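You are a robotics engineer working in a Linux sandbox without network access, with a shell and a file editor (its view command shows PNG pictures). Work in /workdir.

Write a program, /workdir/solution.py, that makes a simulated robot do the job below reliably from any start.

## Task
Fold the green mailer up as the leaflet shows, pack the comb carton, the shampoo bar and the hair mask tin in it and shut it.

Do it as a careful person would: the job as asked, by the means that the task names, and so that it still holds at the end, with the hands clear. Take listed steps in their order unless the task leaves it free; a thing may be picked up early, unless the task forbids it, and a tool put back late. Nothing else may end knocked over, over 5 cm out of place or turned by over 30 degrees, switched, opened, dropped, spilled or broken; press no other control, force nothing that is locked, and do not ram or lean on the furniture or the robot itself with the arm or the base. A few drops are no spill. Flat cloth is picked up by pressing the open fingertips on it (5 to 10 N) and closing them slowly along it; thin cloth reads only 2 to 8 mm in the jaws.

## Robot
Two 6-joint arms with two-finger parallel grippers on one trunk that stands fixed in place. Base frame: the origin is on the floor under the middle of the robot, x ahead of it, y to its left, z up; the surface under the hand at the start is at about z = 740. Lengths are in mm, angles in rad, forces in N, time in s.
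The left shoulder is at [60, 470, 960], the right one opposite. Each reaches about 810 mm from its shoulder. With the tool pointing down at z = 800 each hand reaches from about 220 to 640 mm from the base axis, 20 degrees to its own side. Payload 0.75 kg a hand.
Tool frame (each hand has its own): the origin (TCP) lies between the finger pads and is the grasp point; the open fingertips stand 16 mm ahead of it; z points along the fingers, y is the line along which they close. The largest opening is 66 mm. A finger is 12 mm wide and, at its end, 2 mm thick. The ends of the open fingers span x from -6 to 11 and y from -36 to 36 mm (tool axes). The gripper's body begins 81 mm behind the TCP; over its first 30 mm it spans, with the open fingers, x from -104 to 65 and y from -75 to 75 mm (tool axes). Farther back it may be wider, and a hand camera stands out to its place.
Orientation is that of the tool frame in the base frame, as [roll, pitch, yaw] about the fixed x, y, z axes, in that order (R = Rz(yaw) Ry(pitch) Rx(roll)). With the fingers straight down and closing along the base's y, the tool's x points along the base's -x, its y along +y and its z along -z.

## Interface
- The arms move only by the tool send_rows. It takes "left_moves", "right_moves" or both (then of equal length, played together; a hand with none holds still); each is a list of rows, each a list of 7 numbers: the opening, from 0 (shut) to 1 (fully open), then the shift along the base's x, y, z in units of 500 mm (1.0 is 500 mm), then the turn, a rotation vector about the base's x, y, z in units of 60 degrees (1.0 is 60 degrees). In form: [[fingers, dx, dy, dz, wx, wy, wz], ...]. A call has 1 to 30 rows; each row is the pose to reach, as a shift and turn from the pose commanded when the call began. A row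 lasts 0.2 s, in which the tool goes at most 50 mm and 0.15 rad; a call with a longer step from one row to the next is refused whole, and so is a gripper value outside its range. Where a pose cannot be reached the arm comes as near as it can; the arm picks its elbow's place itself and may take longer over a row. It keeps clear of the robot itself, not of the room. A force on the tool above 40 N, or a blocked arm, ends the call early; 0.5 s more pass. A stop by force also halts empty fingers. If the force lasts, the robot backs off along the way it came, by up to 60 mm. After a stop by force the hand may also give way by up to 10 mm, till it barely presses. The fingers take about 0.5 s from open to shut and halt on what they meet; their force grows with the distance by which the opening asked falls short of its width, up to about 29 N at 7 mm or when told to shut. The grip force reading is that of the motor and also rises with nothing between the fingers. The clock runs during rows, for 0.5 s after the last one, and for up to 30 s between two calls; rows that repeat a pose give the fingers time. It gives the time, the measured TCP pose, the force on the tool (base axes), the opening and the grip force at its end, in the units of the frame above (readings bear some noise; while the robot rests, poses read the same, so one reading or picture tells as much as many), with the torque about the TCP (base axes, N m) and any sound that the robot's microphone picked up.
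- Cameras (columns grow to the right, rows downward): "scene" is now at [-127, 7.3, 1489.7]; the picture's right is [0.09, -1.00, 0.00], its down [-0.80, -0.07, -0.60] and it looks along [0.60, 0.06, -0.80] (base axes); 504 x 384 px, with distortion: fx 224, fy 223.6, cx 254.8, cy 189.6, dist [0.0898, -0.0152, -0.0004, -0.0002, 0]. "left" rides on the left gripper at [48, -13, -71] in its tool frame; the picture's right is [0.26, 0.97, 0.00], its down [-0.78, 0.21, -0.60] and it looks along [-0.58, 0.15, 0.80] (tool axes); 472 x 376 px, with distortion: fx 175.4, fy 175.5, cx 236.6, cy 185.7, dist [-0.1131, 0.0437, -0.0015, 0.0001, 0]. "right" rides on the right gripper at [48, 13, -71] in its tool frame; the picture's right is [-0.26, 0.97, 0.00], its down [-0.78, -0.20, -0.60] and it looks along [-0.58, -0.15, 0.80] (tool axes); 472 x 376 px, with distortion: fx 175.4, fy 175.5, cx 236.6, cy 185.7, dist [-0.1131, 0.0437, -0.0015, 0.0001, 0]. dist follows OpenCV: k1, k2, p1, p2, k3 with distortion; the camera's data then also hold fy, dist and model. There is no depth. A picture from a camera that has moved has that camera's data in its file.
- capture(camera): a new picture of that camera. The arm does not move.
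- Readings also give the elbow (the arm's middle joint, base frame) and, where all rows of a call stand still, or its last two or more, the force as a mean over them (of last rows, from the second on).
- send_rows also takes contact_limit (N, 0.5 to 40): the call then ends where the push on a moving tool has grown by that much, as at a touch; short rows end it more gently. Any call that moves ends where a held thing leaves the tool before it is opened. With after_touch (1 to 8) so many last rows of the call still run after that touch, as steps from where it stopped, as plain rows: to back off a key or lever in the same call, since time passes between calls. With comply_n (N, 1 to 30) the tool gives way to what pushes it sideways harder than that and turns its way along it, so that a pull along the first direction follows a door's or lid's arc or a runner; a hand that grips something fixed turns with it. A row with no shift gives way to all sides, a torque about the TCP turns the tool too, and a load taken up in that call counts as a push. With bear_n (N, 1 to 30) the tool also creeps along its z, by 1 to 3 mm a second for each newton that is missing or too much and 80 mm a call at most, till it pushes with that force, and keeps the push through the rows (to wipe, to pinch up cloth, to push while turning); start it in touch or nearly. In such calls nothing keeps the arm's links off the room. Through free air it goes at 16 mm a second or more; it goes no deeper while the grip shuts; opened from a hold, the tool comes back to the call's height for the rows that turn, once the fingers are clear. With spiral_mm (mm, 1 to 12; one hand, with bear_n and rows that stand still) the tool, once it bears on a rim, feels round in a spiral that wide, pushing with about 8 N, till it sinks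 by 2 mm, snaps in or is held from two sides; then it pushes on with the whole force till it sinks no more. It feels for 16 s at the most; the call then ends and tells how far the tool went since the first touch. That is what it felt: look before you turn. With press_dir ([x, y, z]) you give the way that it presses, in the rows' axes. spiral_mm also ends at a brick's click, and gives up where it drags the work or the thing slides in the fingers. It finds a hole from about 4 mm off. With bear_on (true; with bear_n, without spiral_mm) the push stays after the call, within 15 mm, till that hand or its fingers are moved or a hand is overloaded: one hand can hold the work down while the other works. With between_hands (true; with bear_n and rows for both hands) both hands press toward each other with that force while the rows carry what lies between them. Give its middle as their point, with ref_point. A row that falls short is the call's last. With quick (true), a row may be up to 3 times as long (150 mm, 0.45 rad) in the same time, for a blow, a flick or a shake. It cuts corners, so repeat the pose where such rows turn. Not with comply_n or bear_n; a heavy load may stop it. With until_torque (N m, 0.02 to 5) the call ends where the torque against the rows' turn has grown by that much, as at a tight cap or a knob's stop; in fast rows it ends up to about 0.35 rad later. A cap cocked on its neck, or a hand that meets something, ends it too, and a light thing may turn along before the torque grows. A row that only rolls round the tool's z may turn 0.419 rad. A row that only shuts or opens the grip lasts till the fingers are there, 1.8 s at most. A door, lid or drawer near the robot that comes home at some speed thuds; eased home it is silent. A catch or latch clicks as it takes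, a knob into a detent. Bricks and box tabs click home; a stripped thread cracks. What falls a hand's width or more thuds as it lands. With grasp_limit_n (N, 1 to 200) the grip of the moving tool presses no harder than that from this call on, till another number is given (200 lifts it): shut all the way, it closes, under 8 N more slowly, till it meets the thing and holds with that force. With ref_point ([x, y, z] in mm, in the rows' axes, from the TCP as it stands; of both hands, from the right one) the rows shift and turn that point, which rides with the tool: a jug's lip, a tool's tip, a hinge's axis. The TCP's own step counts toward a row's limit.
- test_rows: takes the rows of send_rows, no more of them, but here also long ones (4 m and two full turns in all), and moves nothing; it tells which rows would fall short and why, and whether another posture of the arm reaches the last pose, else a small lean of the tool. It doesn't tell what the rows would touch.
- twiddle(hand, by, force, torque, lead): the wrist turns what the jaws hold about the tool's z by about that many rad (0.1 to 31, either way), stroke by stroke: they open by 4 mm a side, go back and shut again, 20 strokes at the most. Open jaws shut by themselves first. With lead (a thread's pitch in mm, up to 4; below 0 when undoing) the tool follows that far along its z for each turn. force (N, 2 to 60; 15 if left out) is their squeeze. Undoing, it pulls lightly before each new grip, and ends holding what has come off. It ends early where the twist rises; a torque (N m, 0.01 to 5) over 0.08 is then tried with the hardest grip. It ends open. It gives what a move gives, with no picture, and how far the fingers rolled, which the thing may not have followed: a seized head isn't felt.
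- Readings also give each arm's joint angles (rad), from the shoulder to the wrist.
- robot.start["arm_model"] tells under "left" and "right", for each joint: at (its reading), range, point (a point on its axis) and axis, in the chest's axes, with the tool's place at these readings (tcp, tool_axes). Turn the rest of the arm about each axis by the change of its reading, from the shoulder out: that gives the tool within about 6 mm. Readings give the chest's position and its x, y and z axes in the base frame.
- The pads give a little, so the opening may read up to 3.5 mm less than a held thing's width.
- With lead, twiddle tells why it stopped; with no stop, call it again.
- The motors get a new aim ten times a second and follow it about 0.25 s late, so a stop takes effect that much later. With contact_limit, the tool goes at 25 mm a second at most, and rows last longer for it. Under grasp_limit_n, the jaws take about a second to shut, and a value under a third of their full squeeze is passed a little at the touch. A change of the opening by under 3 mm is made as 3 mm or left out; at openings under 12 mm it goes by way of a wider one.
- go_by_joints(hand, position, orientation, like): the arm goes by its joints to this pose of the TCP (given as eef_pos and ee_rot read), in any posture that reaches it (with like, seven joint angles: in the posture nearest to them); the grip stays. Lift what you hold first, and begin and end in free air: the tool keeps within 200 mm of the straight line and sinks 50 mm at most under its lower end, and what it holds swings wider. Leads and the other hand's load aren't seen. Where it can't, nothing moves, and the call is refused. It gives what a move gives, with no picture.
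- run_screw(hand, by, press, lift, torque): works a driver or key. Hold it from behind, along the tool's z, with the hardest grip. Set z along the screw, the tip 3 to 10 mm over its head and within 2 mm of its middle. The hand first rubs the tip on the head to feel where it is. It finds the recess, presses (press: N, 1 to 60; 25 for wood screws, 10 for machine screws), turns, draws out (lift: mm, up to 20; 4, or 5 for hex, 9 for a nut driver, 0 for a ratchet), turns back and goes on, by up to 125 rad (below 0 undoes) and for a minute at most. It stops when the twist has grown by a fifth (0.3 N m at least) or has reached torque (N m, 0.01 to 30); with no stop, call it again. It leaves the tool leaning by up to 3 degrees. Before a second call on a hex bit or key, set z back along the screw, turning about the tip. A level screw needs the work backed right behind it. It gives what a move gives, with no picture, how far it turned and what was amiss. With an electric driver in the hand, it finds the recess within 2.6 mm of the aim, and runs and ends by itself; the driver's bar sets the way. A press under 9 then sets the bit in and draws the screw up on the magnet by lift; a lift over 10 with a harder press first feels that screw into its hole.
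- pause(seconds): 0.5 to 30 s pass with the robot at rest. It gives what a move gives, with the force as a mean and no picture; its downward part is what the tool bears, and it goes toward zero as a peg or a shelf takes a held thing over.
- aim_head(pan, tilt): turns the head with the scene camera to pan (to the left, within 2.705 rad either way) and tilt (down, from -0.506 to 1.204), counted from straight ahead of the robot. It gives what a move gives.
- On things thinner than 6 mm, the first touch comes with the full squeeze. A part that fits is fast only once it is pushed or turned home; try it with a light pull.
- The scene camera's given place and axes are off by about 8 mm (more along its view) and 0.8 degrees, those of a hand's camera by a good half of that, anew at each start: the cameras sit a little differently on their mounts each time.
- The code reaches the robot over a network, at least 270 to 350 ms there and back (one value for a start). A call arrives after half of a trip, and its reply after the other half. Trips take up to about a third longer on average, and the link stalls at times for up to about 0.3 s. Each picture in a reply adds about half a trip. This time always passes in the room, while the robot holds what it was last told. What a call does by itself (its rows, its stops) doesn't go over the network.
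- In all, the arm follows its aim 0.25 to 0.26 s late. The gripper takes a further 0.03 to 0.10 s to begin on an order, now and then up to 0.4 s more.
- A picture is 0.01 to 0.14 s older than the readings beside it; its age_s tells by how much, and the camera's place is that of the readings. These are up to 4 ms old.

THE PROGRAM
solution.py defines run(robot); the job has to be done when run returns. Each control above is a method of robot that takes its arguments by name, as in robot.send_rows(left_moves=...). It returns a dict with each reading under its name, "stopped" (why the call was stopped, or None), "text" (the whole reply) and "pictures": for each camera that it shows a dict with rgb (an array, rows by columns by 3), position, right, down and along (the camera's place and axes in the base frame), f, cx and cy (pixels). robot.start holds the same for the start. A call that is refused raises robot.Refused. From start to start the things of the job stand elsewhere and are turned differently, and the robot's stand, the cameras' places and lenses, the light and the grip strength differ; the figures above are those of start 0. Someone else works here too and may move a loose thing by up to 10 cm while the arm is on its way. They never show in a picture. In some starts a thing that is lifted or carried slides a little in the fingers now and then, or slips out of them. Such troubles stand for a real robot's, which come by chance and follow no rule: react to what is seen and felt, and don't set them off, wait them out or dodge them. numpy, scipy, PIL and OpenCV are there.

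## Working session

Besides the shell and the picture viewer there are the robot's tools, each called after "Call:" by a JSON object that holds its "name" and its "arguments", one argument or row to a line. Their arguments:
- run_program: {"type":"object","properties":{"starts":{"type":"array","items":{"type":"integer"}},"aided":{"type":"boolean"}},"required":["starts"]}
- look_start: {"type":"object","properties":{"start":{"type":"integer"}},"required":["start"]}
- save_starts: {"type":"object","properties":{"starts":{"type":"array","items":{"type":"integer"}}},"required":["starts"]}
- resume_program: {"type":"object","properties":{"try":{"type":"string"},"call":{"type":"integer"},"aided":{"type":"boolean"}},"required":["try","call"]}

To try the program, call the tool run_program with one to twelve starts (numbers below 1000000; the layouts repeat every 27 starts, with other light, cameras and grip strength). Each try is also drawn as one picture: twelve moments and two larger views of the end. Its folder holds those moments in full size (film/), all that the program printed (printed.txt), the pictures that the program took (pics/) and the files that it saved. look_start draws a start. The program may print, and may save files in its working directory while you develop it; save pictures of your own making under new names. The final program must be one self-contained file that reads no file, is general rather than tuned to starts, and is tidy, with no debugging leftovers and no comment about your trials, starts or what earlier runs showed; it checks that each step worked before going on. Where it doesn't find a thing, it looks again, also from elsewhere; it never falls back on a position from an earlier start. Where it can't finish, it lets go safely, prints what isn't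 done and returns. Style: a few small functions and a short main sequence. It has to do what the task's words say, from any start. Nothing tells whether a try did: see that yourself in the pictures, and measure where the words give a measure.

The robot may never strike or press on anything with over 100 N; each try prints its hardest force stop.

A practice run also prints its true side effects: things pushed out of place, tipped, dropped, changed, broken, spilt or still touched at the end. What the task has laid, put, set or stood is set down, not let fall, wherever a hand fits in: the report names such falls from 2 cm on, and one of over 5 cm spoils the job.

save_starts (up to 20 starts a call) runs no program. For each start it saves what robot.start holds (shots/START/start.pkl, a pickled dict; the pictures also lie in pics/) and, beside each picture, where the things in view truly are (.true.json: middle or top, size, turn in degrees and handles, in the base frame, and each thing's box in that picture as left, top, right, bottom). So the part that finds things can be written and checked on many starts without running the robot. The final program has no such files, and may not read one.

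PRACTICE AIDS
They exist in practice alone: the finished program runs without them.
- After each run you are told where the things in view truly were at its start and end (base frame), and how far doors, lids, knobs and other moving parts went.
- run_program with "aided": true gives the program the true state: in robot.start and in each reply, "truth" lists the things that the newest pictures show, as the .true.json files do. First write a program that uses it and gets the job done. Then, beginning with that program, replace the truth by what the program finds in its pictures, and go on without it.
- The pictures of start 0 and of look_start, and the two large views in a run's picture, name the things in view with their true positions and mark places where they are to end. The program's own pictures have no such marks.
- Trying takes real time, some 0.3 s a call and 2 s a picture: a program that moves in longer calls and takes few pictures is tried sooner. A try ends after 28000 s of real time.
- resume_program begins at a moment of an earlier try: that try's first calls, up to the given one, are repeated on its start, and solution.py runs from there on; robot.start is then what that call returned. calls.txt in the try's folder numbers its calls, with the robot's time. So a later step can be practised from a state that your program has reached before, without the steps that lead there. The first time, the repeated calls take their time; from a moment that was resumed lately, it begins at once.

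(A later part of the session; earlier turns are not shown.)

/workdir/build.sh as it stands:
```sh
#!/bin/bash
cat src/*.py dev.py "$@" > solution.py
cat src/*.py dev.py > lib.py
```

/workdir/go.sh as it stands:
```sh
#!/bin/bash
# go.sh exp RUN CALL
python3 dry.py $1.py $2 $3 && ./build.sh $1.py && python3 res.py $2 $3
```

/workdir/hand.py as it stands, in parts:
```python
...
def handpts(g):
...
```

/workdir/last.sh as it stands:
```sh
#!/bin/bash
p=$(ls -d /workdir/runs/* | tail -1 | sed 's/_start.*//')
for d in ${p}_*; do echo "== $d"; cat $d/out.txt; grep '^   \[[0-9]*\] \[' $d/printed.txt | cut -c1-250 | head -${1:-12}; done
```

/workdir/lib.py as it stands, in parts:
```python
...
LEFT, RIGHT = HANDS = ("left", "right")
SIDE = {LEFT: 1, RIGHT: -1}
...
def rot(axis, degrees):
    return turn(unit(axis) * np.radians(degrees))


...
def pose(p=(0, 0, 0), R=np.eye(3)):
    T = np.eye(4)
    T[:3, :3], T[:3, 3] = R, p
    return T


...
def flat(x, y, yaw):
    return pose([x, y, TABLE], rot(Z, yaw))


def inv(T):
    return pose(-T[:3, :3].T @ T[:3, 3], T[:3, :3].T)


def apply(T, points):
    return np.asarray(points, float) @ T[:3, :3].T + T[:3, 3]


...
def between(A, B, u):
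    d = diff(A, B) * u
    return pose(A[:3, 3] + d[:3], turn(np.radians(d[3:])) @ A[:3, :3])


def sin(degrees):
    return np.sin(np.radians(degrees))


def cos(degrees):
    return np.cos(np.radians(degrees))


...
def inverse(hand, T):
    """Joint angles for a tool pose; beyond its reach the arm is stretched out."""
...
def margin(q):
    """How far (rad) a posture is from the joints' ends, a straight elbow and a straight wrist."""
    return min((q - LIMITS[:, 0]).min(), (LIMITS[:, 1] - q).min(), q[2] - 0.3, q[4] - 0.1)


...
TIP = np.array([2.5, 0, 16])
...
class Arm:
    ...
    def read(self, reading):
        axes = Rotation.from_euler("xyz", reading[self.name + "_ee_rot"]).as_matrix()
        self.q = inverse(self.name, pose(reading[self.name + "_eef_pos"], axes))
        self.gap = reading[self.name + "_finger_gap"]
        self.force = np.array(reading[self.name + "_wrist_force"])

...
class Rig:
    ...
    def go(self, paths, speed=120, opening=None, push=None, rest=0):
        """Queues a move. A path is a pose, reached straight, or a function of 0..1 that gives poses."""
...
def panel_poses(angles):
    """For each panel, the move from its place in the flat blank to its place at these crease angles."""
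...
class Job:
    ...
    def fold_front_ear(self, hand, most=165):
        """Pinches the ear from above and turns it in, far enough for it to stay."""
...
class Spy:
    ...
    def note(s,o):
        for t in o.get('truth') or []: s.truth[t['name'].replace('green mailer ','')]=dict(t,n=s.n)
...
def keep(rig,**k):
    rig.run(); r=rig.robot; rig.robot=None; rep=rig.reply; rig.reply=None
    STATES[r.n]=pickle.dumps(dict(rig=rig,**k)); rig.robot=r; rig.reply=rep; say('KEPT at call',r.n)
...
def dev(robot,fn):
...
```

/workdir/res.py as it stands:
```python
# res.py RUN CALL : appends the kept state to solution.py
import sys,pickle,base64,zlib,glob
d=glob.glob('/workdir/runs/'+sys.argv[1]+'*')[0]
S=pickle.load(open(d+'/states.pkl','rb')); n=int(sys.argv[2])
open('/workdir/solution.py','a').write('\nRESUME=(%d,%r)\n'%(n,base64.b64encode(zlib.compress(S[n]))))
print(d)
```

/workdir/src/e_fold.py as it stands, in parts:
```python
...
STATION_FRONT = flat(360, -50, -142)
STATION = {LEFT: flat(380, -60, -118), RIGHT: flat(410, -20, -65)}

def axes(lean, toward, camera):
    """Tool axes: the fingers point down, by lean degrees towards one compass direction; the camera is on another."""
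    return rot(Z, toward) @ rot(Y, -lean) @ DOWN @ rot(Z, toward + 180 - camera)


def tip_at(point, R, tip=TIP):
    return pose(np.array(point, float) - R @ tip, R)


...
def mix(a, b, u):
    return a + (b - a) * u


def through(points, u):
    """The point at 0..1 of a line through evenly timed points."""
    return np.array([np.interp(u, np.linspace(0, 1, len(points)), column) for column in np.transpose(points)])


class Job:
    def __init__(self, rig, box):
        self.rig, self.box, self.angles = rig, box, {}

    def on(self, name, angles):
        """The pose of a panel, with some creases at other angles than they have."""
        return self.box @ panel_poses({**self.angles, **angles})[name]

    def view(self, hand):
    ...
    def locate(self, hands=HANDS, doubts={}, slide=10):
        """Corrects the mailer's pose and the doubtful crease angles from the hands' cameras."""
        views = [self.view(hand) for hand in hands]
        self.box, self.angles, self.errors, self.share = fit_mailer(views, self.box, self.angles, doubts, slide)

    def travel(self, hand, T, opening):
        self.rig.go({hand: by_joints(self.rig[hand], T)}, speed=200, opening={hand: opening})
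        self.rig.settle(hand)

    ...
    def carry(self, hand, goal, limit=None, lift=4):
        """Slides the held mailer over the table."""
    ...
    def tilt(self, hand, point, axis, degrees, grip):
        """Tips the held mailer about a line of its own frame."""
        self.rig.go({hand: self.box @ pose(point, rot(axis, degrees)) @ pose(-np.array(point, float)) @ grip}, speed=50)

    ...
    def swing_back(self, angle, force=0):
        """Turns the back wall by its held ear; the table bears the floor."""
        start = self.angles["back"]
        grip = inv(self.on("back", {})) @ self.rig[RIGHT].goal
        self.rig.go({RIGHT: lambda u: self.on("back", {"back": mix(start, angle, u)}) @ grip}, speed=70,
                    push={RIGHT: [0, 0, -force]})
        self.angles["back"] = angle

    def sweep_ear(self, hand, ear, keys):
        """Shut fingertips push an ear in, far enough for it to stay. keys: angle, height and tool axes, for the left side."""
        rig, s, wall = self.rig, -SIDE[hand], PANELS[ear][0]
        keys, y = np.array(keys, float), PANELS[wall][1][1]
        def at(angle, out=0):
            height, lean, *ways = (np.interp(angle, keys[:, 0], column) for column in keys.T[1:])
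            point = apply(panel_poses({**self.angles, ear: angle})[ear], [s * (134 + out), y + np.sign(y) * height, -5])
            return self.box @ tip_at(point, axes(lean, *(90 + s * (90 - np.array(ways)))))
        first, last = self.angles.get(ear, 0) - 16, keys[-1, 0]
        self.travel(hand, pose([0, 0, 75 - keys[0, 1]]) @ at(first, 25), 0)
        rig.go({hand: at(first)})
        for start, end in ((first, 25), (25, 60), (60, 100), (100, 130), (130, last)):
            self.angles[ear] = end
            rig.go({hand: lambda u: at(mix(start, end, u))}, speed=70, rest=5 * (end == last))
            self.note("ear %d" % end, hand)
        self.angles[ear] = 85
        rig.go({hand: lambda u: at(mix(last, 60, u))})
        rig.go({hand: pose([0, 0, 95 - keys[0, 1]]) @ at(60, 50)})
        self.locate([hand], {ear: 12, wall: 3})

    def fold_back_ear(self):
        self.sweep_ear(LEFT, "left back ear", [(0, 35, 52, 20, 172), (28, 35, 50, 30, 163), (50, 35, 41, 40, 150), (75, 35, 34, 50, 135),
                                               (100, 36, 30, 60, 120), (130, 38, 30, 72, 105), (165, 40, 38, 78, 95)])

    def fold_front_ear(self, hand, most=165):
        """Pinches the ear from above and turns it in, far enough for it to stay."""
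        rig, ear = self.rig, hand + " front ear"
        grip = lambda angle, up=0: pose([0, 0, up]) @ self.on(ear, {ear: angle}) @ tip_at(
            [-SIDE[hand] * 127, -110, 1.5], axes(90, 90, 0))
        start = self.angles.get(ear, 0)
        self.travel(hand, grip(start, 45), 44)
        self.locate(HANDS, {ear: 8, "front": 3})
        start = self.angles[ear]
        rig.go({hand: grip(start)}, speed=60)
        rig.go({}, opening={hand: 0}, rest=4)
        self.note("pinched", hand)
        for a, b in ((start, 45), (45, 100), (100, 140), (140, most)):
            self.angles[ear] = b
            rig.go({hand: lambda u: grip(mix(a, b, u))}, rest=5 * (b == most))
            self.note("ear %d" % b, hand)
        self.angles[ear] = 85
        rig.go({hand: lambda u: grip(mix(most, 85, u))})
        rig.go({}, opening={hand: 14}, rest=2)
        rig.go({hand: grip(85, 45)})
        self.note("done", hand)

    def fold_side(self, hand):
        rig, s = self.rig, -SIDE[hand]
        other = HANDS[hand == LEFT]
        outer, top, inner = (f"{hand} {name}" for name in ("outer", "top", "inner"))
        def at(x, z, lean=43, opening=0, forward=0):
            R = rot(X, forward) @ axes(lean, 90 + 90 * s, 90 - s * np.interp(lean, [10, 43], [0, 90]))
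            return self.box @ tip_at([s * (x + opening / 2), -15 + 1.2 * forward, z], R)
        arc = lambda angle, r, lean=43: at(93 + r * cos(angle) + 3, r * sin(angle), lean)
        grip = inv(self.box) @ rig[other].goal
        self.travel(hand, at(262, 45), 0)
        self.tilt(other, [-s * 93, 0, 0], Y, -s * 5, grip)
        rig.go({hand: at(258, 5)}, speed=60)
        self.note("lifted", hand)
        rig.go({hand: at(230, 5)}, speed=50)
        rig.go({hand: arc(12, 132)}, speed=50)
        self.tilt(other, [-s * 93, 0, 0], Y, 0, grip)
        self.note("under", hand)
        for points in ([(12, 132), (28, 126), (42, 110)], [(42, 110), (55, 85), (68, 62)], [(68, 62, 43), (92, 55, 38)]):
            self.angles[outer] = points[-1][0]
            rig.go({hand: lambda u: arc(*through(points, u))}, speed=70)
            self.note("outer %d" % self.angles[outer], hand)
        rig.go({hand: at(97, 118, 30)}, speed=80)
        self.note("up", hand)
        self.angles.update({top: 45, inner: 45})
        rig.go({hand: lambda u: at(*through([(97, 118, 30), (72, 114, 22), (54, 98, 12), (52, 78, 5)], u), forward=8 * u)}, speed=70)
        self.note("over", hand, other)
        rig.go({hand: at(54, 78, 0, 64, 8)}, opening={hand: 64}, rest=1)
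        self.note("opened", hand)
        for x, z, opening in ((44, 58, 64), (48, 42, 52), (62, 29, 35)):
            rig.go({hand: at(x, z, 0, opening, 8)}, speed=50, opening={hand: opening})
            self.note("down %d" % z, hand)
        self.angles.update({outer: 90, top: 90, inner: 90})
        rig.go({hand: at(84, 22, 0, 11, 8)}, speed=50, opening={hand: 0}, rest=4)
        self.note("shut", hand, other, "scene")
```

```bash
cd /workdir && python3 - <<'E'
s=open('src/e_fold.py').read()
s=s.replace('''        rig.go({hand: lambda u: at(mix(last, 60, u))})
        rig.go({hand: pose([0, 0, 95 - keys[0, 1]]) @ at(60, 50)})
''','''        rig.go({hand: lambda u: at(mix(last, 105, u))})
        rig.go({hand: pose([0, 0, 60]) @ at(105)})
''')
open('src/e_fold.py','w').write(s)
E
cat > e27.py <<'E'
def main(rig,j):
    j.travel(LEFT,j.box@tip_at([-190,-20,130],axes(20,40,130)),0); j.swing_back(92,6); rig.go({},push={RIGHT:[0,0,-18]},rest=1); j.note('up')
    j.locate(); 
    j.fold_back_ear(); keep(rig,j=j)
    rig.go({},push={RIGHT:[0,0,-6]},rest=1); j.swing_back(83,6); j.note('eased'); j.locate(HANDS,{'back':4}); keep(rig,j=j)
    j.fold_side(LEFT); keep(rig,j=j)
def run(robot): dev(robot,main)
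E
./go.sh e27 042 96 | grep -v "{'r.plat'"
```

```text
   13s ear 25 {'l.margin': 13, 'l.far': -611, 'r.plat': 196} l[  31   62   54   58   57 -131]
   25s lifted {'l.far': -611, 'l.low': 23} 
   27s under {'l.far': -604, 'l.low': 23} 
   29s outer 68 {'l.rail-left inner': 6} 
rows time 36.4
/workdir/runs/042_start9
```

Call:
{"name": "resume_program", "arguments": {
  "try": "runs/042_start9",
  "call": 96,
  "aided": true
}}

```text
start 9: the program ran to its end; ended at 273 s after 44 calls; force stops 1, the hardest at 44 N; side effects: order box right back ear is still touched; order box left inner is still touched; picture: runs/045_start9/film.png
truly, at the start (base frame, mm): green mailer middle [345.0, -78.0, 741.0], turned -98.0 degrees; comb carton middle [568.0, 249.0, 748.0], turned 157.0 degrees; green mailer inside top [349.0, -79.0, 743.0], turned -98.0 degrees; shampoo bar middle [431.0, 246.0, 750.0], turned 174.0 degrees; hair mask tin middle [485.0, 117.0, 749.0], turned -18.0 degrees; green mailer left inner wall middle [374.0, 126.0, 741.0], turned to 0.0 degrees (shut 90.0, open 0.0); green mailer front wall middle [252.0, -65.0, 741.0], turned to 0.0 degrees (shut 90.0, open 0.0); green mailer back wall middle [439.0, -91.0, 741.0], turned to -0.0 degrees (shut 90.0, open 0.0); green mailer right outer wall middle [327.0, -206.0, 741.0], turned to -0.0 degrees (shut 90.0, open 0.0); green mailer left wall top middle [368.0, 88.0, 741.0], turned to 0.0 degrees (shut 90.0, open 0.0); green mailer right front ear middle [237.0, -180.0, 741.0], turned to -0.0 degrees (shut 90.0, open 0.0); green mailer right back ear middle [421.0, -206.0, 741.0], turned to 0.0 degrees (shut 90.0, open 0.0); green mailer right wall top middle [322.0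, -244.0, 741.0], turned to 0.0 degrees (shut 90.0, open 0.0); green mailer left outer wall middle [363.0, 50.0, 741.0], turned to -0.0 degrees (shut 90.0, open 0.0); green mailer left front ear middle [269.0, 50.0, 741.0], turned to -0.0 degrees (shut 90.0, open 0.0); green mailer left back ear middle [453.0, 24.0, 741.0], turned to 0.0 degrees (shut 90.0, open 0.0)
truly, at the end (base frame, mm): green mailer middle [389.0, -65.0, 741.0], turned -119.0 degrees; comb carton middle [568.0, 249.0, 748.0], turned 157.0 degrees; green mailer inside top [393.0, -67.0, 743.0], turned -119.0 degrees; shampoo bar middle [431.0, 246.0, 750.0], turned 174.0 degrees; green mailer left inner wall middle [439.0, 23.0, 809.0], turned to 18.1 degrees (shut 90.0, open 0.0); green mailer right back ear middle [377.0, -161.0, 778.0], turned to 91.3 degrees (shut 90.0, open 0.0); green mailer right outer wall middle [326.0, -178.0, 742.0], turned to 0.1 degrees (shut 90.0, open 0.0); green mailer left wall top middle [456.0, 55.0, 797.0], turned to 95.8 degrees (shut 90.0, open 0.0); green mailer left back ear middle [464.0, -5.0, 778.0], turned to 91.9 degrees (shut 90.0, open 0.0); green mailer left front ear middle [398.0, 29.0, 779.0], turned to 97.8 degrees (shut 90.0, open 0.0); green mailer left outer wall middle [446.0, 37.0, 768.0], turned to 48.5 degrees (shut 90.0, open 0.0); green mailer right wall top middle [307.0, -212.0, 742.0], turned to 0.1 degrees (shut 90.0, open 0.0); green mailer left lid wing middle [505.0, -6.0, 869.0], turned to 1.2 degrees (shut 90.0, open 0.0); green mailer right front ear middle [270.0, -130.0, 774.0], turned to -20.0 degrees (shut 90.0, open 0.0); green mailer back wall middle [444.0, -96.0, 777.0], turned to 84.1 degrees (shut 90.0, open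 0.0); green mailer right lid wing middle [399.0, -195.0, 869.0], turned to 0.6 degrees (shut 90.0, open 0.0)
truly, parts that move: green mailer left inner wall turns from 90 (shut) to 0 (open) degrees: 0 at the start, 0 to 35.7 on the way, 18.1 at the end; green mailer front wall turns from 90 (shut) to 0 (open) degrees: 0 at the start, 0 to 85.9 on the way, 83.3 at the end; green mailer back wall turns from 90 (shut) to 0 (open) degrees: -0 at the start, -0 to 92.3 on the way, 84.1 at the end; green mailer right outer wall turns from 90 (shut) to 0 (open) degrees: -0 at the start, -0 to 3.7 on the way, 0.1 at the end; green mailer left wall top turns from 90 (shut) to 0 (open) degrees: 0 at the start, 0 to 98.4 on the way, 95.8 at the end; green mailer right front ear turns from 90 (shut) to 0 (open) degrees: -0 at the start, -20.3 to -0 on the way, -20 at the end; green mailer right back ear turns from 90 (shut) to 0 (open) degrees: 0 at the start, 0 to 92.1 on the way, 91.3 at the end; green mailer right wall top turns from 90 (shut) to 0 (open) degrees: 0 at the start, 0 to 0.1 on the way, 0.1 at the end
```

```bash
cd /workdir && ./last.sh
```

```text
== /workdir/runs/045_start9
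[99 217s] up box[389, -59, 742] -119 t0 | F84 B92 lfe88 rfe-20 rbe89 lw1 | l [-190  -21  130] e[0 0 0] F[ 0 -1 -2] g0 | r [91 20  9] e[-1 -1  3] F[ 3  4 23] g2
   [101] moved [ 0.4  1.  -0.7] sd[0.6 0.7 0.2] fit0.65 err[-0.3  0.3 -0.1]
[104 224s] ear 25 box[389, -59, 742] -119 t0 | B92 lfe88 rfe-20 lbe30 rbe88 lw1 | l [-135   46   36] e[-3  1  0] F[ 19 -11  -9] g0 | r [91 20  9] e[-1 -1  3] F[ 0  0 17] g2
[106 226s] ear 60 box[389, -59, 741] -119 t0 | B92 lfe88 rfe-20 lbe59 rbe88 lw1 | l [-120   25   37] e[-3  2  2] F[ 16 -10  -8] g0 | r [91 20  9] e[-1 -1  3] F[-1  0 16] g2
[108 229s] ear 100 box[389, -59, 741] -119 t0 | B92 lfe88 rfe-20 lbe84 rbe88 lw1 | l [-105   19   39] e[-16   6   3] F[-6 17  6] g0 | r [91 20  9] e[-1 -1  3] F[ 0 -1 18] g2
[110 231s] ear 130 box[389, -60, 741] -119 t0 | F85 B92 lfe105 rfe-20 lbe123 rbe89 lw1 | l [-71  21  39] e[-4  1  1] F[-10  16   4] g0 | r [91 20  9] e[ 0 -1  3] F[-2 -2 17] g2
[112 234s] ear 165 box[389, -60, 741] -119 t0 | F85 B92 lfe88 rfe-20 lbe163 rbe89 lw1 | l [-49  39  39] e[ 0 -1 -1] F[-9 16  4] g0 | r [91 20  9] e[0 0 3] F[-1 -1 16] g2
   [114] moved [1.3 1.5 0. ] sd[1.  1.1 0.3] fit0.98 err[ 0.1  1.3 -0.1] lbe 87~12(98) B 93~0(92)
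KEPT at call 114
[115 240s] eased box[389, -60, 741] -119 t0 | B83 lfe70 rfe-20 lbe89 rbe88 lw1 | l [-86  11  96] e[ 0 -2  0] F[-1 -1 -1] g0 | r [90 21 16] e[0 0 2] F[-4 -3  1] g2
   [117] moved [-0.5 -0.8 -0.1] sd[0.6 0.6 0.2] fit0.76 err[-0.4  0.5 -0.2] B 83~0(83)
KEPT at call 117
[120 248s] lifted box[389, -59, 747] -119 t4 | F83 B82 rfe-20 rbe87 RO3 | l [-258  -16    5] e[ 0 -1  0] F[-20   9   7] g0 | r [92 22 16] e[0 0 2] F[ 7 12 -1] g2
[122 251s] under box[388, -61, 742] -119 t0 | F83 B83 rfe-20 rbe89 LO10 LT7 LI6 | l [-230  -15   27] e[-5  0 -1] F[22 -7 -9] g0 | r [91 22 15] e[1 0 2] F[ -7 -12  12] g2
[124 253s] outer 42 box[387, -61, 741] -118 t0 | F83 B83 lfe70 rfe-20 rbe89 LO26 LT26 LI12 | l [-184  -14   73] e[-6  1  0] F[22 -8 -5] g0 | r [92 22 15] e[1 0 2] F[-4 -8  6] g2
[126 256s] outer 68 box[384, -62, 741] -117 t0 | B83 lfe82 rfe-20 lbe89 rbe92 LO61 LT13 LI2 lw1 | l [-131  -10   66] e[-11   4   9] F[-14  18  13] g0 | r [92 22 15] e[1 0 2] F[-3 -6  7] g2
[128 258s] outer 92 box[384, -63, 741] -117 t0 | B83 lfe89 rfe-20 lbe89 rbe92 LO90 LT11 LI2 lw1 | l [-95  -9  69] e[-1  6 14] F[-11  11  13] g0 | r [92 22 15] e[1 0 2] F[-3 -5  7] g2
[130 260s] up box[384, -62, 741] -117 t0 | B83 lfe88 rfe-20 lbe89 rbe92 LO82 LT11 LI2 lw1 | l [-99 -16 117] e[-1 -1 -1] F[-2  2 -8] g0 | r [92 22 15] e[1 0 2] F[-2 -5  6] g2
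[133 264s] over box[384, -62, 741] -117 t0 | lfe91 rfe-20 lbe89 rbe92 LO90 LT50 LI35 lw1 | l [-49  -6  82] e[ 2 -1  4] F[-16  20   3] g0 | r [92 22 15] e[1 0 2] F[-2 -4  6] g2
[135 267s] opened box[384, -62, 741] -117 t0 | B83 lfe82 rfe-20 lbe89 rbe91 LO43 LT62 LI27 lw1 | l [-86  -5  81] e[0 1 3] F[ 16 -19  -3] g64 | r [92 22 15] e[1 0 2] F[-2 -5  6] g2
[137 269s] down 58 box[385, -62, 741] -117 t0 | B83 lfe83 rfe-20 lbe89 rbe91 LO43 LT88 LI26 lw1 | l [-81  -2  67] e[-5  3  9] F[-15  24   9] g64 | r [92 22 15] e[1 0 2] F[-2 -4  6] g2
[139 270s] down 42 box[386, -63, 741] -118 t0 | B83 lfe93 rfe-20 lbe89 rbe91 LO47 LT98 LI14 lw1 | l [-81   2  68] e[-7  7 26] F[-6 12 25] g53 | r [92 23 15] e[2 1 2] F[-2 -4  6] g2
4decode(st[1])))).load(); k['rig'].robot=spy; k['rig'].reply=robot.start; fn(**k)
                                                                                                                       ~~^^^^^
  File "solution.py", line 998, in main
    j.fold_side(LEFT); keep(rig,j=j)
    ~~~~~~~~~~~^^^^^^
  File "solution.py", line 914, in fold_side
    self.note("down %d" % z, hand)
    ~~~~~~~~~^^^^^^^^^^^^^^^^^^^^^
  File "solution.py", line 976, in _note
    tell(self.rig,label,cams,self.box)
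    ~~~~^^^^^^^^^^^^^^^^^^^^^^^^^^^^^^
  File "solution.py", line 944, in tell
    rig.run(); r=rig.robot; n0=r.n
    ~~~~~~~^^
  File "solution.py", line 287, in run
    raise Failed(self.reply["stopped"] or "short")
<run_path>.Failed: stopped in row 2 (left hand): the force on the tool passed its limit at 44 N (the readings are from after the stop); the commanded pose is now the measured one

   [140] ['stops so far: 1, the hardest at 44 N', 'stopped in row 2 (left hand): the force on the tool passed its limit at 44 N (the readings are from after the stop); the commanded pose is now the measured one']
```

```bash
cd /workdir && python3 - <<'E'
s=open('src/e_fold.py').read()
a=s.index('    def fold_side')
s=s[:a]+'''    def fold_side(self, hand):
        rig, s = self.rig, -SIDE[hand]
        other = HANDS[hand == LEFT]
        outer, top, inner = (f"{hand} {name}" for name in ("outer", "top", "inner"))
        def at(x, z, lean=43, opening=0):
            R = rot(X, 8) @ axes(lean, 90 + 90 * s, 90)
            return self.box @ tip_at([s * x, -12, z], R, TIP + s * opening / 2 * Y)
        def follow(keys, steps):
            for u in np.arange(1, steps + 1) / steps:
                key = through(keys, u)
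                rig.go({hand: at(*key)}, speed=100, opening={hand: key[3]})
        arc = lambda angle, r: (96 + r * cos(angle), r * sin(angle), 43, 0)
        grip = inv(self.box) @ rig[other].goal
        self.travel(hand, at(262, 45), 0)
        self.tilt(other, [-s * 93, 0, 0], Y, -s * 5, grip)
        rig.go({hand: at(258, 5)}, speed=60)
        self.note("lifted", hand)
        rig.go({hand: at(230, 5)}, speed=50)
        rig.go({hand: at(*arc(12, 132))}, speed=50)
        self.tilt(other, [-s * 93, 0, 0], Y, 0, grip)
        self.note("under", hand)
        for points in ([(12, 132), (28, 126), (42, 110)], [(42, 110), (55, 85), (68, 62)], [(68, 62), (92, 55)]):
            self.angles[outer] = points[-1][0]
            follow([arc(*point) for point in points], 6)
            self.note("outer %d" % self.angles[outer], hand)
        follow([arc(92, 55), (100, 112, 34, 0), (98, 114, 30, 64)], 8)
        self.note("up", hand)
        self.angles.update({top: 45, inner: 45})
        follow([(98, 114, 30, 64), (75, 110, 28, 64), (52, 97, 25, 64), (38, 80, 22, 64)], 9)
        self.note("over", hand, other)
        self.angles.update({top: 90, inner: 60})
        follow([(38, 80, 22, 64), (36, 62, 12, 62), (44, 42, 4, 52)], 6)
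        self.note("down", hand)
        self.angles.update({outer: 90, top: 90, inner: 90})
        follow([(44, 42, 4, 52), (62, 27, 0, 34), (76, 22, 0, 20)], 6)
        self.note("near", hand)
        rig.go({hand: at(84, 22, 0, 11)}, speed=50, opening={hand: 0}, rest=4)
        self.note("shut", hand, other, "scene")
'''
open('src/e_fold.py','w').write(s)
E
cat > e28.py <<'E'
def main(rig,j):
    j.travel(LEFT,j.box@tip_at([-190,-20,130],axes(20,40,130)),0); j.swing_back(87,7); j.note('up')
    j.locate(); 
    j.fold_back_ear(); j.swing_back(83,6); j.note('eased'); j.locate(HANDS,{'back':4}); keep(rig,j=j)
    j.fold_side(LEFT); keep(rig,j=j)
    rig.go({},opening={LEFT:40},rest=4); j.note('open',LEFT,RIGHT)
def run(robot): dev(robot,main)
E
sed -i 's/\[s \* (134 + out)/[s * (129 + out)/; s/mix(last, 105, u)/mix(last, 135, u)/; s/pose(\[0, 0, 60\]) @ at(105)/pose([0, 0, 60]) @ at(115)/' src/e_fold.py
./go.sh e28 042 96 | grep -v "{'r.plat'"
```

```text
   12s ear 25 {'l.margin': 12, 'l.far': -610, 'r.plat': 204} l[  31   62   53   58   57 -131]
   34s lifted {'l.low': 20} 
   35s under {'l.low': 20} 
   38s outer 68 {'l.rail-left inner': 3, 'l.cam-left inner': 7} 
   41s up {'l.margin': 0} l[ 43  38  71  30  58 175]Traceback (most recent call last):
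  File "/workdir/dry.py", line 42, in <module>
    main(**k); tell(k['rig'],'end'); print('rows time',ROWS[0]*.2)
    ~~~~^^^^^
  File "/tmp/dry_src.py", line 1001, in main
    j.fold_side(LEFT); keep(rig,j=j)
    ~~~~~~~~~~~^^^^^^
  File "/tmp/dry_src.py", line 912, in fold_side
    follow([(98, 114, 30, 64), (75, 110, 28, 64), (52, 97, 25, 64), (38, 80, 22, 64)], 9)
    ~~~~~~^^^^^^^^^^^^^^^^^^^^^^^^^^^^^^^^^^^^^^^^^^^^^^^^^^^^^^^^^^^^^^^^^^^^^^^^^^^^^^^
  File "/tmp/dry_src.py", line 894, in follow
    rig.go({hand: at(*key)}, speed=100, opening={hand: key[3]})
    ~~~~~~^^^^^^^^^^^^^^^^^^^^^^^^^^^^^^^^^^^^^^^^^^^^^^^^^^^^^
  File "/workdir/dry.py", line 26, in go
    n0=len(self.queue); _go(self,paths,*a,**kw); j=JOB[0]
                        ~~~^^^^^^^^^^^^^^^^^^^^
  File "/tmp/dry_src.py", line 250, in go
    raise Failed(f"the {hand} hand cannot reach {poses[-1][:3, 3].round()}")
Failed: the left hand cannot reach [396.   5. 880.]
```

```bash
cd /workdir && cat > scan.py <<'E'
# kinematic scan of an operation over mailer poses
from hand import *
import lib
lib.DRY=True
PTS={g:np.vstack([v for k,v in handpts(g).items() if k in('rail','body','mount','cam')])[::7] for g in (0,)}[0]
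class FArm:
    def __init__(s,h): s.name=h; s.goal=None; s.opening=0; s.gap=3; s.errors=np.zeros(18)
    def joints(s,T): return inverse(s.name,T)
    @property
    def tool(s): return s.goal
class FRig:
    def __init__(s): s.arms={h:FArm(h) for h in HANDS}; s.log={h:[] for h in HANDS}
    def __getitem__(s,h): return s.arms[h]
    def go(s,paths,**k):
        for h,p in paths.items():
            if not callable(p): p=(lambda u,A=s[h].goal if s[h].goal is not None else p,B=p:between(A,B,u)); n=2
            else: n=8
            for u in np.arange(1,n+1)/n: s.log[h].append(p(u))
            s[h].goal=s.log[h][-1]
    def run(s,**k): pass
    def settle(s,h): pass
class FJob(Job):
    def travel(s,h,T,o): s.rig.log[h]+=[None,T]; s.rig[h].goal=T
    def park(s,h): pass
    def note(s,*a): pass
    def locate(s,*a,**k): return True
def rate(op,box,angles,hold=None):
    j=FJob(FRig(),box); j.angles=dict(angles)
    for h,T in (hold or {}).items(): j.rig[h].goal=box@T; j.rig.log[h].append(box@T)
    op(j); m=9; near=999; far=0
    for h,L in j.rig.log.items():
        q0=None
        for T in L:
            if T is None: q0=None; continue
            q=inverse(h,T); m=min(m,margin(q))
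            if q0 is not None and abs(q-q0).max()>2: m=-1
            q0=q; p=apply(T,PTS); near=min(near,p[p[:,2]<850,0].min(initial=999)); far=max(far,p[:,0].max())
    return m,near,far
def table(op,angles,hold=None,yaws=range(-150,-39,10),places=((350,-60),(380,-60),(380,-20),(380,20),(410,-20),(410,-60))):
    print('place     '+''.join('%6d'%y for y in yaws))
    for x,y in places:
        r=[rate(op,flat(x,y,a),angles,hold) for a in yaws]
        print('%4d %4d '%(x,y)+''.join('%4d%s%s'%(m*100,'n' if n<195 else ' ','f' if f>615 else ' ') for m,n,f in r))
E
cat > t.py <<'E'
from scan import *
A={'front':85,'back':85,'left front ear':-20,'right front ear':-20}
H={RIGHT:panel_poses({'back':85})['back']@tip_at([90,66,39],axes(62,-90,90))}
print('left side'); table(lambda j:j.fold_side(LEFT),A,H)
print('left back ear'); table(lambda j:j.fold_back_ear(),A,H)
print('left front ear'); table(lambda j:j.fold_front_ear(LEFT),A,H)
print('right front ear'); table(lambda j:j.fold_front_ear(RIGHT),A)
E
./build.sh e28.py; python3 t.py
```

```text
left side
place       -150  -140  -130  -120  -110  -100   -90   -80   -70   -60   -50   -40
 350  -60  -24nf-100nf-100nf-100n -100n -100  -100  -100n -100n    9n -100n   11n 
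 380  -60  -23 f-100 f-100 f-100  -100  -100  -100  -100n -100n    4n -100n   -6n 
 380  -20  -23 f-100 f-100 f-100  -100  -100  -100  -100n -100n    2n -100n    6n 
 380   20  -24 f -24 f-100 f-100  -100  -100  -100  -100n -100n   -5n    0n   -2n 
 410  -20  -23 f-100 f-100 f-100 f-100  -100  -100  -100  -100n   -4n -100n   11n 
 410  -60  -23 f-100 f-100 f-100 f-100  -100  -100  -100  -100n    0n  -10n  -11n 
left back ear
place       -150  -140  -130  -120  -110  -100   -90   -80   -70   -60   -50   -40
 350  -60 -100nf-100nf   0n   22n    7  -100  -100  -100  -100    24n    9n   12n 
 380  -60 -100 f-100 f -23 f  12    19    -4  -100  -100  -100    27    -1    12n 
 380  -20 -100 f-100 f  -8 f  14     5  -100  -100  -100  -100    14     8     6n 
 380   20 -100 f-100 f-100 f   0    -7  -100  -100  -100  -100    -3    15    -2n 
 410  -20 -100 f-100 f -23 f   9 f  18    -1  -100  -100  -100     3     0    11  
 410  -60 -100 f-100 f -23 f  -1 f  21     9  -100  -100  -100    23    -8     5  
left front ear
place       -150  -140  -130  -120  -110  -100   -90   -80   -70   -60   -50   -40
 350  -60   28n   35n   40n   44n   44    19    -4  -100  -100  -100  -100  -100  
 380  -60   17    27    33    37    40    25     1  -100  -100  -100  -100  -100  
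 380  -20   33    40    45    49    51    30     5  -100  -100  -100  -100  -100  
 380   20   28    34    39    43    46    35     9  -100  -100  -100  -100  -100  
 410  -20   22    31    38    42    45    36    11  -100  -100  -100  -100  -100  
 410  -60  -10    15    24    30    33    31     7  -100  -100  -100  -100  -100  
right front ear
place       -150  -140  -130  -120  -110  -100   -90   -80   -70   -60   -50   -40
 350  -60   56    60    48    30    10  -100  -100  -100  -100  -100  -100  -100  
 380  -60   52    56    42    23     4  -100  -100  -100  -100  -100  -100  -100  
 380  -20   39    45    45    26     7  -100  -100  -100  -100  -100  -100  -100  
 380   20   23    31    38    29    10  -100  -100  -100  -100  -100  -100  -100  
 410  -20   34    40    39    21     1  -100  -100  -100  -100  -100  -100  -100  
 410  -60   47    52    36    17    -1  -100  -100  -100  -100  -100  -100  -100  
```

```bash
cd /workdir && python3 - <<'E'
s=open('src/e_fold.py').read()
s=s.replace('''            R = rot(X, 8) @ axes(lean, 90 + 90 * s, 90)
            return self.box @ tip_at([s * x, -12, z], R, TIP + s * opening / 2 * Y)''','''            R = SIDE_AXES(lean, s)
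            return self.box @ tip_at([s * x, SIDE_Y, z], R, TIP - s * np.sign(R[0, 1]) * opening / 2 * Y)''')
s=s.replace('''class Job:''','''SIDE_Y = -10
SIDE_AXES = lambda lean, s: rot(X, 8) @ axes(lean, 90 + 90 * s, 90 - s * np.interp(lean, [0, 30, 43], [0, 35, 90]))


class Job:''')
open('src/e_fold.py','w').write(s)
E
cat > t.py <<'E'
from scan import *
A={'front':85,'back':85,'left front ear':-20,'right front ear':-20}
H={RIGHT:panel_poses({'back':85})['back']@tip_at([90,66,39],axes(62,-90,90))}
print('left side'); table(lambda j:j.fold_side(LEFT),A,H)
lib.SIDE_AXES=lambda lean,s: rot(X,25)@axes(lean,90+90*s,-90)
print('left side front cam'); table(lambda j:j.fold_side(LEFT),A,H)
E
./build.sh e28.py; python3 t.py
```

```text
left side
place       -150  -140  -130  -120  -110  -100   -90   -80   -70   -60   -50   -40
 350  -60 -100nf -24nf  11nf  29n   41n   38    11  -100  -100n    8n -100n   12n 
 380  -60 -100 f -24 f  -4 f  25    35    37    23    -5  -100n    4n -100n   18n 
 380  -20 -100 f-100 f   3 f  20    31    42    18  -100  -100n    1n -100n    6n 
 380   20 -100 f-100 f   1 f  10    20    34    15  -100  -100n   -7n    0n   -2n 
 410  -20 -100 f-100 f -24 f  20 f  32    42    30     2  -100    -7n -100n   11n 
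 410  -60 -100 f-100 f -24 f  16 f  28    31    32     6  -100     0n   -8n   19n 
left side front cam
place       -150  -140  -130  -120  -110  -100   -90   -80   -70   -60   -50   -40
 350  -60  -26nf  -9nf  22nf  33n   23n   11    -4  -100n -100n -100n -100n -100n 
 380  -60  -25 f -26 f  12 f  33    28    17     0  -100  -100n -100n -100n -100n 
 380  -20  -26 f -26 f  16 f  32    23    14     1  -100  -100n -100n -100n -100n 
 380   20  -26 f -15 f  19 f  26    19    10     1  -100  -100n -100n -100n -100n 
 410  -20  -25 f -26 f   4 f  28 f  29    20     7  -100  -100n -100n -100n -100n 
 410  -60  -25 f -26 f   0 f  26 f  34    23     5  -100  -100n -100n -100n -100n 
```

```bash
cd /workdir && ./go.sh e28 042 96 | grep -v "{'r.plat'"
```

```text
   12s ear 25 {'l.margin': 12, 'l.far': -610, 'r.plat': 204} l[  31   62   53   58   57 -131]
   23s lifted {'l.low': 19} 
   25s under {'l.low': 19} 
   27s outer 68 {'l.rail-left inner': 4} 
rows time 37.800000000000004
/workdir/runs/042_start9
```

Call:
{"name": "resume_program", "arguments": {
  "try": "runs/042_start9",
  "call": 96,
  "aided": true
}}

```text
start 9: the program ran to its end; ended at 233 s after 15 calls; force stops 1, the hardest at 40 N; side effects: order box right back ear is still touched; order box lid is still touched; order box left dust is still touched; picture: runs/046_start9/film.png
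truly, at the start (base frame, mm): green mailer middle [345.0, -78.0, 741.0], turned -98.0 degrees; comb carton middle [568.0, 249.0, 748.0], turned 157.0 degrees; green mailer inside top [349.0, -79.0, 743.0], turned -98.0 degrees; shampoo bar middle [431.0, 246.0, 750.0], turned 174.0 degrees; hair mask tin middle [485.0, 117.0, 749.0], turned -18.0 degrees; green mailer left inner wall middle [374.0, 126.0, 741.0], turned to 0.0 degrees (shut 90.0, open 0.0); green mailer front wall middle [252.0, -65.0, 741.0], turned to 0.0 degrees (shut 90.0, open 0.0); green mailer back wall middle [439.0, -91.0, 741.0], turned to -0.0 degrees (shut 90.0, open 0.0); green mailer right outer wall middle [327.0, -206.0, 741.0], turned to -0.0 degrees (shut 90.0, open 0.0); green mailer left wall top middle [368.0, 88.0, 741.0], turned to 0.0 degrees (shut 90.0, open 0.0); green mailer right front ear middle [237.0, -180.0, 741.0], turned to -0.0 degrees (shut 90.0, open 0.0); green mailer right back ear middle [421.0, -206.0, 741.0], turned to 0.0 degrees (shut 90.0, open 0.0); green mailer right wall top middle [322.0, -244.0, 741.0], turned to 0.0 degrees (shut 90.0, open 0.0); green mailer left outer wall middle [363.0, 50.0, 741.0], turned to -0.0 degrees (shut 90.0, open 0.0); green mailer left front ear middle [269.0, 50.0, 741.0], turned to -0.0 degrees (shut 90.0, open 0.0); green mailer left back ear middle [453.0, 24.0, 741.0], turned to 0.0 degrees (shut 90.0, open 0.0)
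truly, at the end (base frame, mm): green mailer middle [347.0, -100.0, 741.0], turned -92.0 degrees; comb carton middle [568.0, 249.0, 748.0], turned 157.0 degrees; green mailer inside top [351.0, -100.0, 743.0], turned -92.0 degrees; shampoo bar middle [431.0, 246.0, 750.0], turned 174.0 degrees; hair mask tin middle [637.0, 0.0, 749.0], turned -3.0 degrees; green mailer right back ear middle [380.0, -177.0, 776.0], turned to 121.6 degrees (shut 90.0, open 0.0); green mailer right outer wall middle [342.0, -229.0, 742.0], turned to 0.4 degrees (shut 90.0, open 0.0); green mailer left back ear middle [404.0, 14.0, 776.0], turned to 14.1 degrees (shut 90.0, open 0.0); green mailer back wall middle [406.0, -102.0, 777.0], turned to 90.4 degrees (shut 90.0, open 0.0); green mailer right front ear middle [271.0, -212.0, 775.0], turned to -20.2 degrees (shut 90.0, open 0.0); green mailer front wall middle [285.0, -97.0, 777.0], turned to 84.2 degrees (shut 90.0, open 0.0); green mailer left lid wing middle [382.0, 7.0, 863.0], turned to 16.1 degrees (shut 90.0, open 0.0); green mailer right wall top middle [341.0, -267.0, 742.0], turned to 0.1 degrees (shut 90.0, open 0.0); green mailer right lid wing middle [380.0, -210.0, 866.0], turned to 0.6 degrees (shut 90.0, open 0.0); green mailer lid middle [385.0, -101.0, 866.0], turned to 21.2 degrees (shut 90.0, open 0.0); green mailer left outer wall middle [352.0, 29.0, 742.0], turned to 0.0 degrees (shut 90.0, open 0.0)
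truly, parts that move: green mailer left inner wall turns from 90 (shut) to 0 (open) degrees: 0 at the start, 0 to 0.2 on the way, 0.2 at the end; green mailer front wall turns from 90 (shut) to 0 (open) degrees: 0 at the start, 0 to 84.7 on the way, 84.2 at the end; green mailer back wall turns from 90 (shut) to 0 (open) degrees: -0 at the start, -0 to 90.4 on the way, 90.4 at the end; green mailer right outer wall turns from 90 (shut) to 0 (open) degrees: -0 at the start, -0 to 1.8 on the way, 0.4 at the end; green mailer left wall top turns from 90 (shut) to 0 (open) degrees: 0 at the start, 0 to 0.2 on the way, 0.2 at the end; green mailer right front ear turns from 90 (shut) to 0 (open) degrees: -0 at the start, -20.3 to -0 on the way, -20.2 at the end; green mailer right back ear turns from 90 (shut) to 0 (open) degrees: 0 at the start, 0 to 122.1 on the way, 121.6 at the end; green mailer right wall top turns from 90 (shut) to 0 (open) degrees: 0 at the start, 0 to 0.1 on the way, 0.1 at the end
```

```bash
cd /workdir && ./last.sh
```

```text
== /workdir/runs/046_start9
[99 216s] up box[389, -60, 742] -119 t0 | F84 B88 rfe-20 rbe89 lw1 | l [-190  -21  130] e[0 0 0] F[ 0 -2 -3] g0 | r [92 21 12] e[ 0 -1  2] F[-1  2 14] g2
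   [101] moved [ 0.9  0.5 -0.7] sd[0.6 0.7 0.2] fit0.68 err[-0.6 -0.6 -0.1]
[104 223s] ear 25 box[380, -61, 741] -114 t0 | B88 lfe88 rfe-20 lbe14 rbe93 lw1 | l [-133   53   40] e[-5  3  3] F[19 -9 -8] g0 | r [91 21 12] e[ 0 -1  2] F[-2 -2  6] g2
[106 226s] ear 60 box[368, -65, 743] -108 t1 | F84 B89 rfe-20 lbe11 rbe101 RO1 lw2 | l [-130   37   44] e[-15   7   6] F[13  0 -4] g0 | r [92 22 12] e[1 0 2] F[-4 -6  7] g2
[108 229s] ear 100 box[340, -81, 742] -91 t1 | F84 B89 rfe-20 lbe14 rbe118 lid4 lw30 | l [-97  23  40] e[-7  2  0] F[-12  20   6] g0 | r [94 24 12] e[2 2 2] F[ 0 -3  6] g2
[110 231s] ear 130 box[343, -88, 744] -92 t2 | F84 B90 rfe-20 lbe14 rbe122 RO1 lid17 lw20 | l [-94  36  50] e[-23   9   9] F[-8 30 13] g0 | r [97 30 11] e[6 8 1] F[ 1 -8  8] g2
^^^^^^^^^^^^^^^^^^^^^^^^^^^^^^^^^^^^^^^^^^^^^^^^^^^^^^^^^^^^^^^^^^^^^^^^^^^
                                           (100, 36, 30, 60, 120), (130, 38, 30, 72, 105), (165, 40, 38, 78, 95)])
                                           ^^^^^^^^^^^^^^^^^^^^^^^^^^^^^^^^^^^^^^^^^^^^^^^^^^^^^^^^^^^^^^^^^^^^^^^
  File "solution.py", line 856, in sweep_ear
    self.note("ear %d" % end, hand)
    ~~~~~~~~~^^^^^^^^^^^^^^^^^^^^^^
  File "solution.py", line 984, in _note
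    tell(self.rig,label,cams,self.box)
    ~~~~^^^^^^^^^^^^^^^^^^^^^^^^^^^^^^
  File "solution.py", line 952, in tell
    rig.run(); r=rig.robot; n0=r.n
    ~~~~~~~^^
  File "solution.py", line 287, in run
    raise Failed(self.reply["stopped"] or "short")
<run_path>.Failed: stopped in row 4 (left hand): the force on the tool passed its limit at 40 N (the readings are from after the stop); the commanded pose is now the measured one

   [111] ['stops so far: 1, the hardest at 40 N', 'stopped in row 4 (left hand): the force on the tool passed its limit at 40 N (the readings are from after the stop); the commanded pose is now the measured one']
```

```bash
cd /workdir && python3 - <<'E'
s=open('src/e_fold.py').read()
a=s.index('    def sweep_ear'); b=s.index('    def fold_front_ear')
s=s[:a]+'''    def fold_back_ear(self, hand):
        """Shut fingertips push the ear in from under the lid's wing, far enough for it to stay."""
        rig, s, ear = self.rig, -SIDE[hand], hand + " back ear"
        def at(angle, out=0):
            height, lean, *ways = (np.interp(angle, SWEEP[:, 0], column) for column in SWEEP.T[1:])
            point = apply(panel_poses({**self.angles, ear: angle})[ear], [s * (132 + out), 59 + height, -5])
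            return self.box @ tip_at(point, axes(lean, *(90 + s * (90 - np.array(ways)))))
        start = self.angles.get(ear, 0) - 16
        self.travel(hand, pose([0, 0, 40]) @ at(start, 25), 0)
        rig.go({hand: at(start)})
        for end, wall, force in ((65, 92, 22), (110, 87, 10), (165, 92, 22)):
            if hand == LEFT:
                self.swing_back(wall, force)
            self.angles[ear] = end
            rig.go({hand: lambda u: at(mix(start, end, u))}, speed=70, rest=5 * (end == 165))
            self.note("ear %d" % end, hand)
            start = end
        self.angles[ear] = 95
        rig.go({hand: lambda u: at(mix(165, 110, u))})
        rig.go({hand: pose([0, 0, 60]) @ at(105)})
        self.locate([hand], {"back": 3})

'''+s[b:]
s=s.replace('''SIDE_Y =''','''# Pushing the left back ear in: its angle, the tip's height, and the tool's lean, heading and camera side.
SWEEP = np.array([(0, 35, 52, 20, 172), (28, 35, 50, 30, 163), (50, 35, 41, 40, 150), (75, 35, 34, 50, 135),
                  (100, 36, 30, 60, 120), (130, 38, 30, 72, 105), (165, 40, 38, 78, 95)], float)
SIDE_Y =''')
s=s.replace('''        self.rig.go({RIGHT: lambda u: self.on("back", {"back": mix(start, angle, u)}) @ grip}, speed=70,
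                    push={RIGHT: [0, 0, -force]})
''','''        self.rig.go({RIGHT: lambda u: self.on("back", {"back": mix(start, angle, u)}) @ grip}, speed=70,
                    push={RIGHT: [0, 0, -min(force, 7)]})
        self.rig.go({}, push={RIGHT: [0, 0, -force]}, rest=1)
''')
s=s.replace("STATION = {LEFT: flat(380, -60, -118)","STATION = {LEFT: flat(372, -58, -116)")
open('src/e_fold.py','w').write(s)
E
cat > e29.py <<'E'
def main(rig,j):
    j.angles.update({'left front ear':-20,'right front ear':-20}); j.carry(RIGHT,STATION[LEFT],lift=6)
    j.travel(LEFT,j.box@tip_at([-190,-20,130],axes(20,40,130)),0); j.swing_back(92,22); j.note('up')
    j.locate(); 
    j.fold_back_ear(LEFT); keep(rig,j=j); j.swing_back(70,4); j.fold_front_ear(LEFT); j.swing_back(83,7); j.note('eased'); j.locate(HANDS,{'back':4}); keep(rig,j=j)
    j.fold_side(LEFT); keep(rig,j=j)
    rig.go({},opening={LEFT:40},rest=4); j.note('open',LEFT,RIGHT)
def run(robot): dev(robot,main)
E
./go.sh e29 042 81 | grep -v "{'r.plat'"
```

```text
   43s ear 140 {'hh': 18, 'l.fing-front': 7} 
   45s ear 165 {'hh': 8, 'l.fing-front': 0} 
   50s done {'hh': 8, 'l.fing-front': 0} 
   57s lifted {'l.low': 19} 
   59s under {'l.low': 19} 
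   61s outer 68 {'l.rail-left inner': 4} 
rows time 71.4
/workdir/runs/042_start9
```

Call:
{"name": "resume_program", "arguments": {
  "try": "runs/042_start9",
  "call": 81,
  "aided": true
}}

```text
start 9: the program ran to its end; ended at 241 s after 28 calls; force stops 0; side effects: order box left front ear is still touched; order box right back ear is still touched; picture: runs/047_start9/film.png
truly, at the start (base frame, mm): green mailer middle [345.0, -78.0, 741.0], turned -98.0 degrees; comb carton middle [568.0, 249.0, 748.0], turned 157.0 degrees; green mailer inside top [349.0, -79.0, 743.0], turned -98.0 degrees; shampoo bar middle [431.0, 246.0, 750.0], turned 174.0 degrees; hair mask tin middle [485.0, 117.0, 749.0], turned -18.0 degrees; green mailer left inner wall middle [374.0, 126.0, 741.0], turned to 0.0 degrees (shut 90.0, open 0.0); green mailer front wall middle [252.0, -65.0, 741.0], turned to 0.0 degrees (shut 90.0, open 0.0); green mailer back wall middle [439.0, -91.0, 741.0], turned to -0.0 degrees (shut 90.0, open 0.0); green mailer right outer wall middle [327.0, -206.0, 741.0], turned to -0.0 degrees (shut 90.0, open 0.0); green mailer left wall top middle [368.0, 88.0, 741.0], turned to 0.0 degrees (shut 90.0, open 0.0); green mailer right front ear middle [237.0, -180.0, 741.0], turned to -0.0 degrees (shut 90.0, open 0.0); green mailer right back ear middle [421.0, -206.0, 741.0], turned to 0.0 degrees (shut 90.0, open 0.0); green mailer right wall top middle [322.0, -244.0, 741.0], turned to 0.0 degrees (shut 90.0, open 0.0); green mailer left outer wall middle [363.0, 50.0, 741.0], turned to -0.0 degrees (shut 90.0, open 0.0); green mailer left front ear middle [269.0, 50.0, 741.0], turned to -0.0 degrees (shut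 90.0, open 0.0); green mailer left back ear middle [453.0, 24.0, 741.0], turned to 0.0 degrees (shut 90.0, open 0.0)
truly, at the end (base frame, mm): green mailer middle [384.0, -57.0, 743.0], turned -119.0 degrees; comb carton middle [568.0, 249.0, 748.0], turned 157.0 degrees; green mailer inside top [387.0, -58.0, 744.0], turned -119.0 degrees; shampoo bar middle [431.0, 246.0, 750.0], turned 174.0 degrees; hair mask tin middle [637.0, 0.0, 749.0], turned -3.0 degrees; green mailer right back ear middle [379.0, -159.0, 783.0], turned to 86.6 degrees (shut 90.0, open 0.0); green mailer left front ear middle [374.0, 26.0, 778.0], turned to 145.0 degrees (shut 90.0, open 0.0); green mailer right outer wall middle [322.0, -170.0, 742.0], turned to 0.4 degrees (shut 90.0, open 0.0); green mailer front wall middle [328.0, -26.0, 777.0], turned to 83.2 degrees (shut 90.0, open 0.0); green mailer right wall top middle [303.0, -204.0, 742.0], turned to 0.1 degrees (shut 90.0, open 0.0); green mailer right front ear middle [265.0, -122.0, 774.0], turned to -20.2 degrees (shut 90.0, open 0.0); green mailer left back ear middle [467.0, 0.0, 784.0], turned to 90.0 degrees (shut 90.0, open 0.0); green mailer back wall middle [446.0, -91.0, 777.0], turned to 70.4 degrees (shut 90.0, open 0.0); green mailer left outer wall middle [446.0, 57.0, 743.0], turned to 0.3 degrees (shut 90.0, open 0.0); green mailer right lid wing middle [420.0, -201.0, 864.0], turned to 0.6 degrees (shut 90.0, open 0.0); green mailer right inner wall middle [284.0, -237.0, 742.0], turned to 0.1 degrees (shut 90.0, open 0.0)
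truly, parts that move: green mailer left inner wall turns from 90 (shut) to 0 (open) degrees: 0 at the start, 0 to 0.2 on the way, 0.2 at the end; green mailer front wall turns from 90 (shut) to 0 (open) degrees: 0 at the start, 0 to 85 on the way, 83.2 at the end; green mailer back wall turns from 90 (shut) to 0 (open) degrees: -0 at the start, -0 to 92.4 on the way, 70.4 at the end; green mailer right outer wall turns from 90 (shut) to 0 (open) degrees: -0 at the start, -0 to 0.4 on the way, 0.4 at the end; green mailer left wall top turns from 90 (shut) to 0 (open) degrees: 0 at the start, 0 to 0.2 on the way, 0.2 at the end; green mailer right front ear turns from 90 (shut) to 0 (open) degrees: -0 at the start, -20.3 to -0 on the way, -20.2 at the end; green mailer right back ear turns from 90 (shut) to 0 (open) degrees: 0 at the start, 0 to 89.4 on the way, 86.6 at the end; green mailer right wall top turns from 90 (shut) to 0 (open) degrees: 0 at the start, 0 to 0.1 on the way, 0.1 at the end
```

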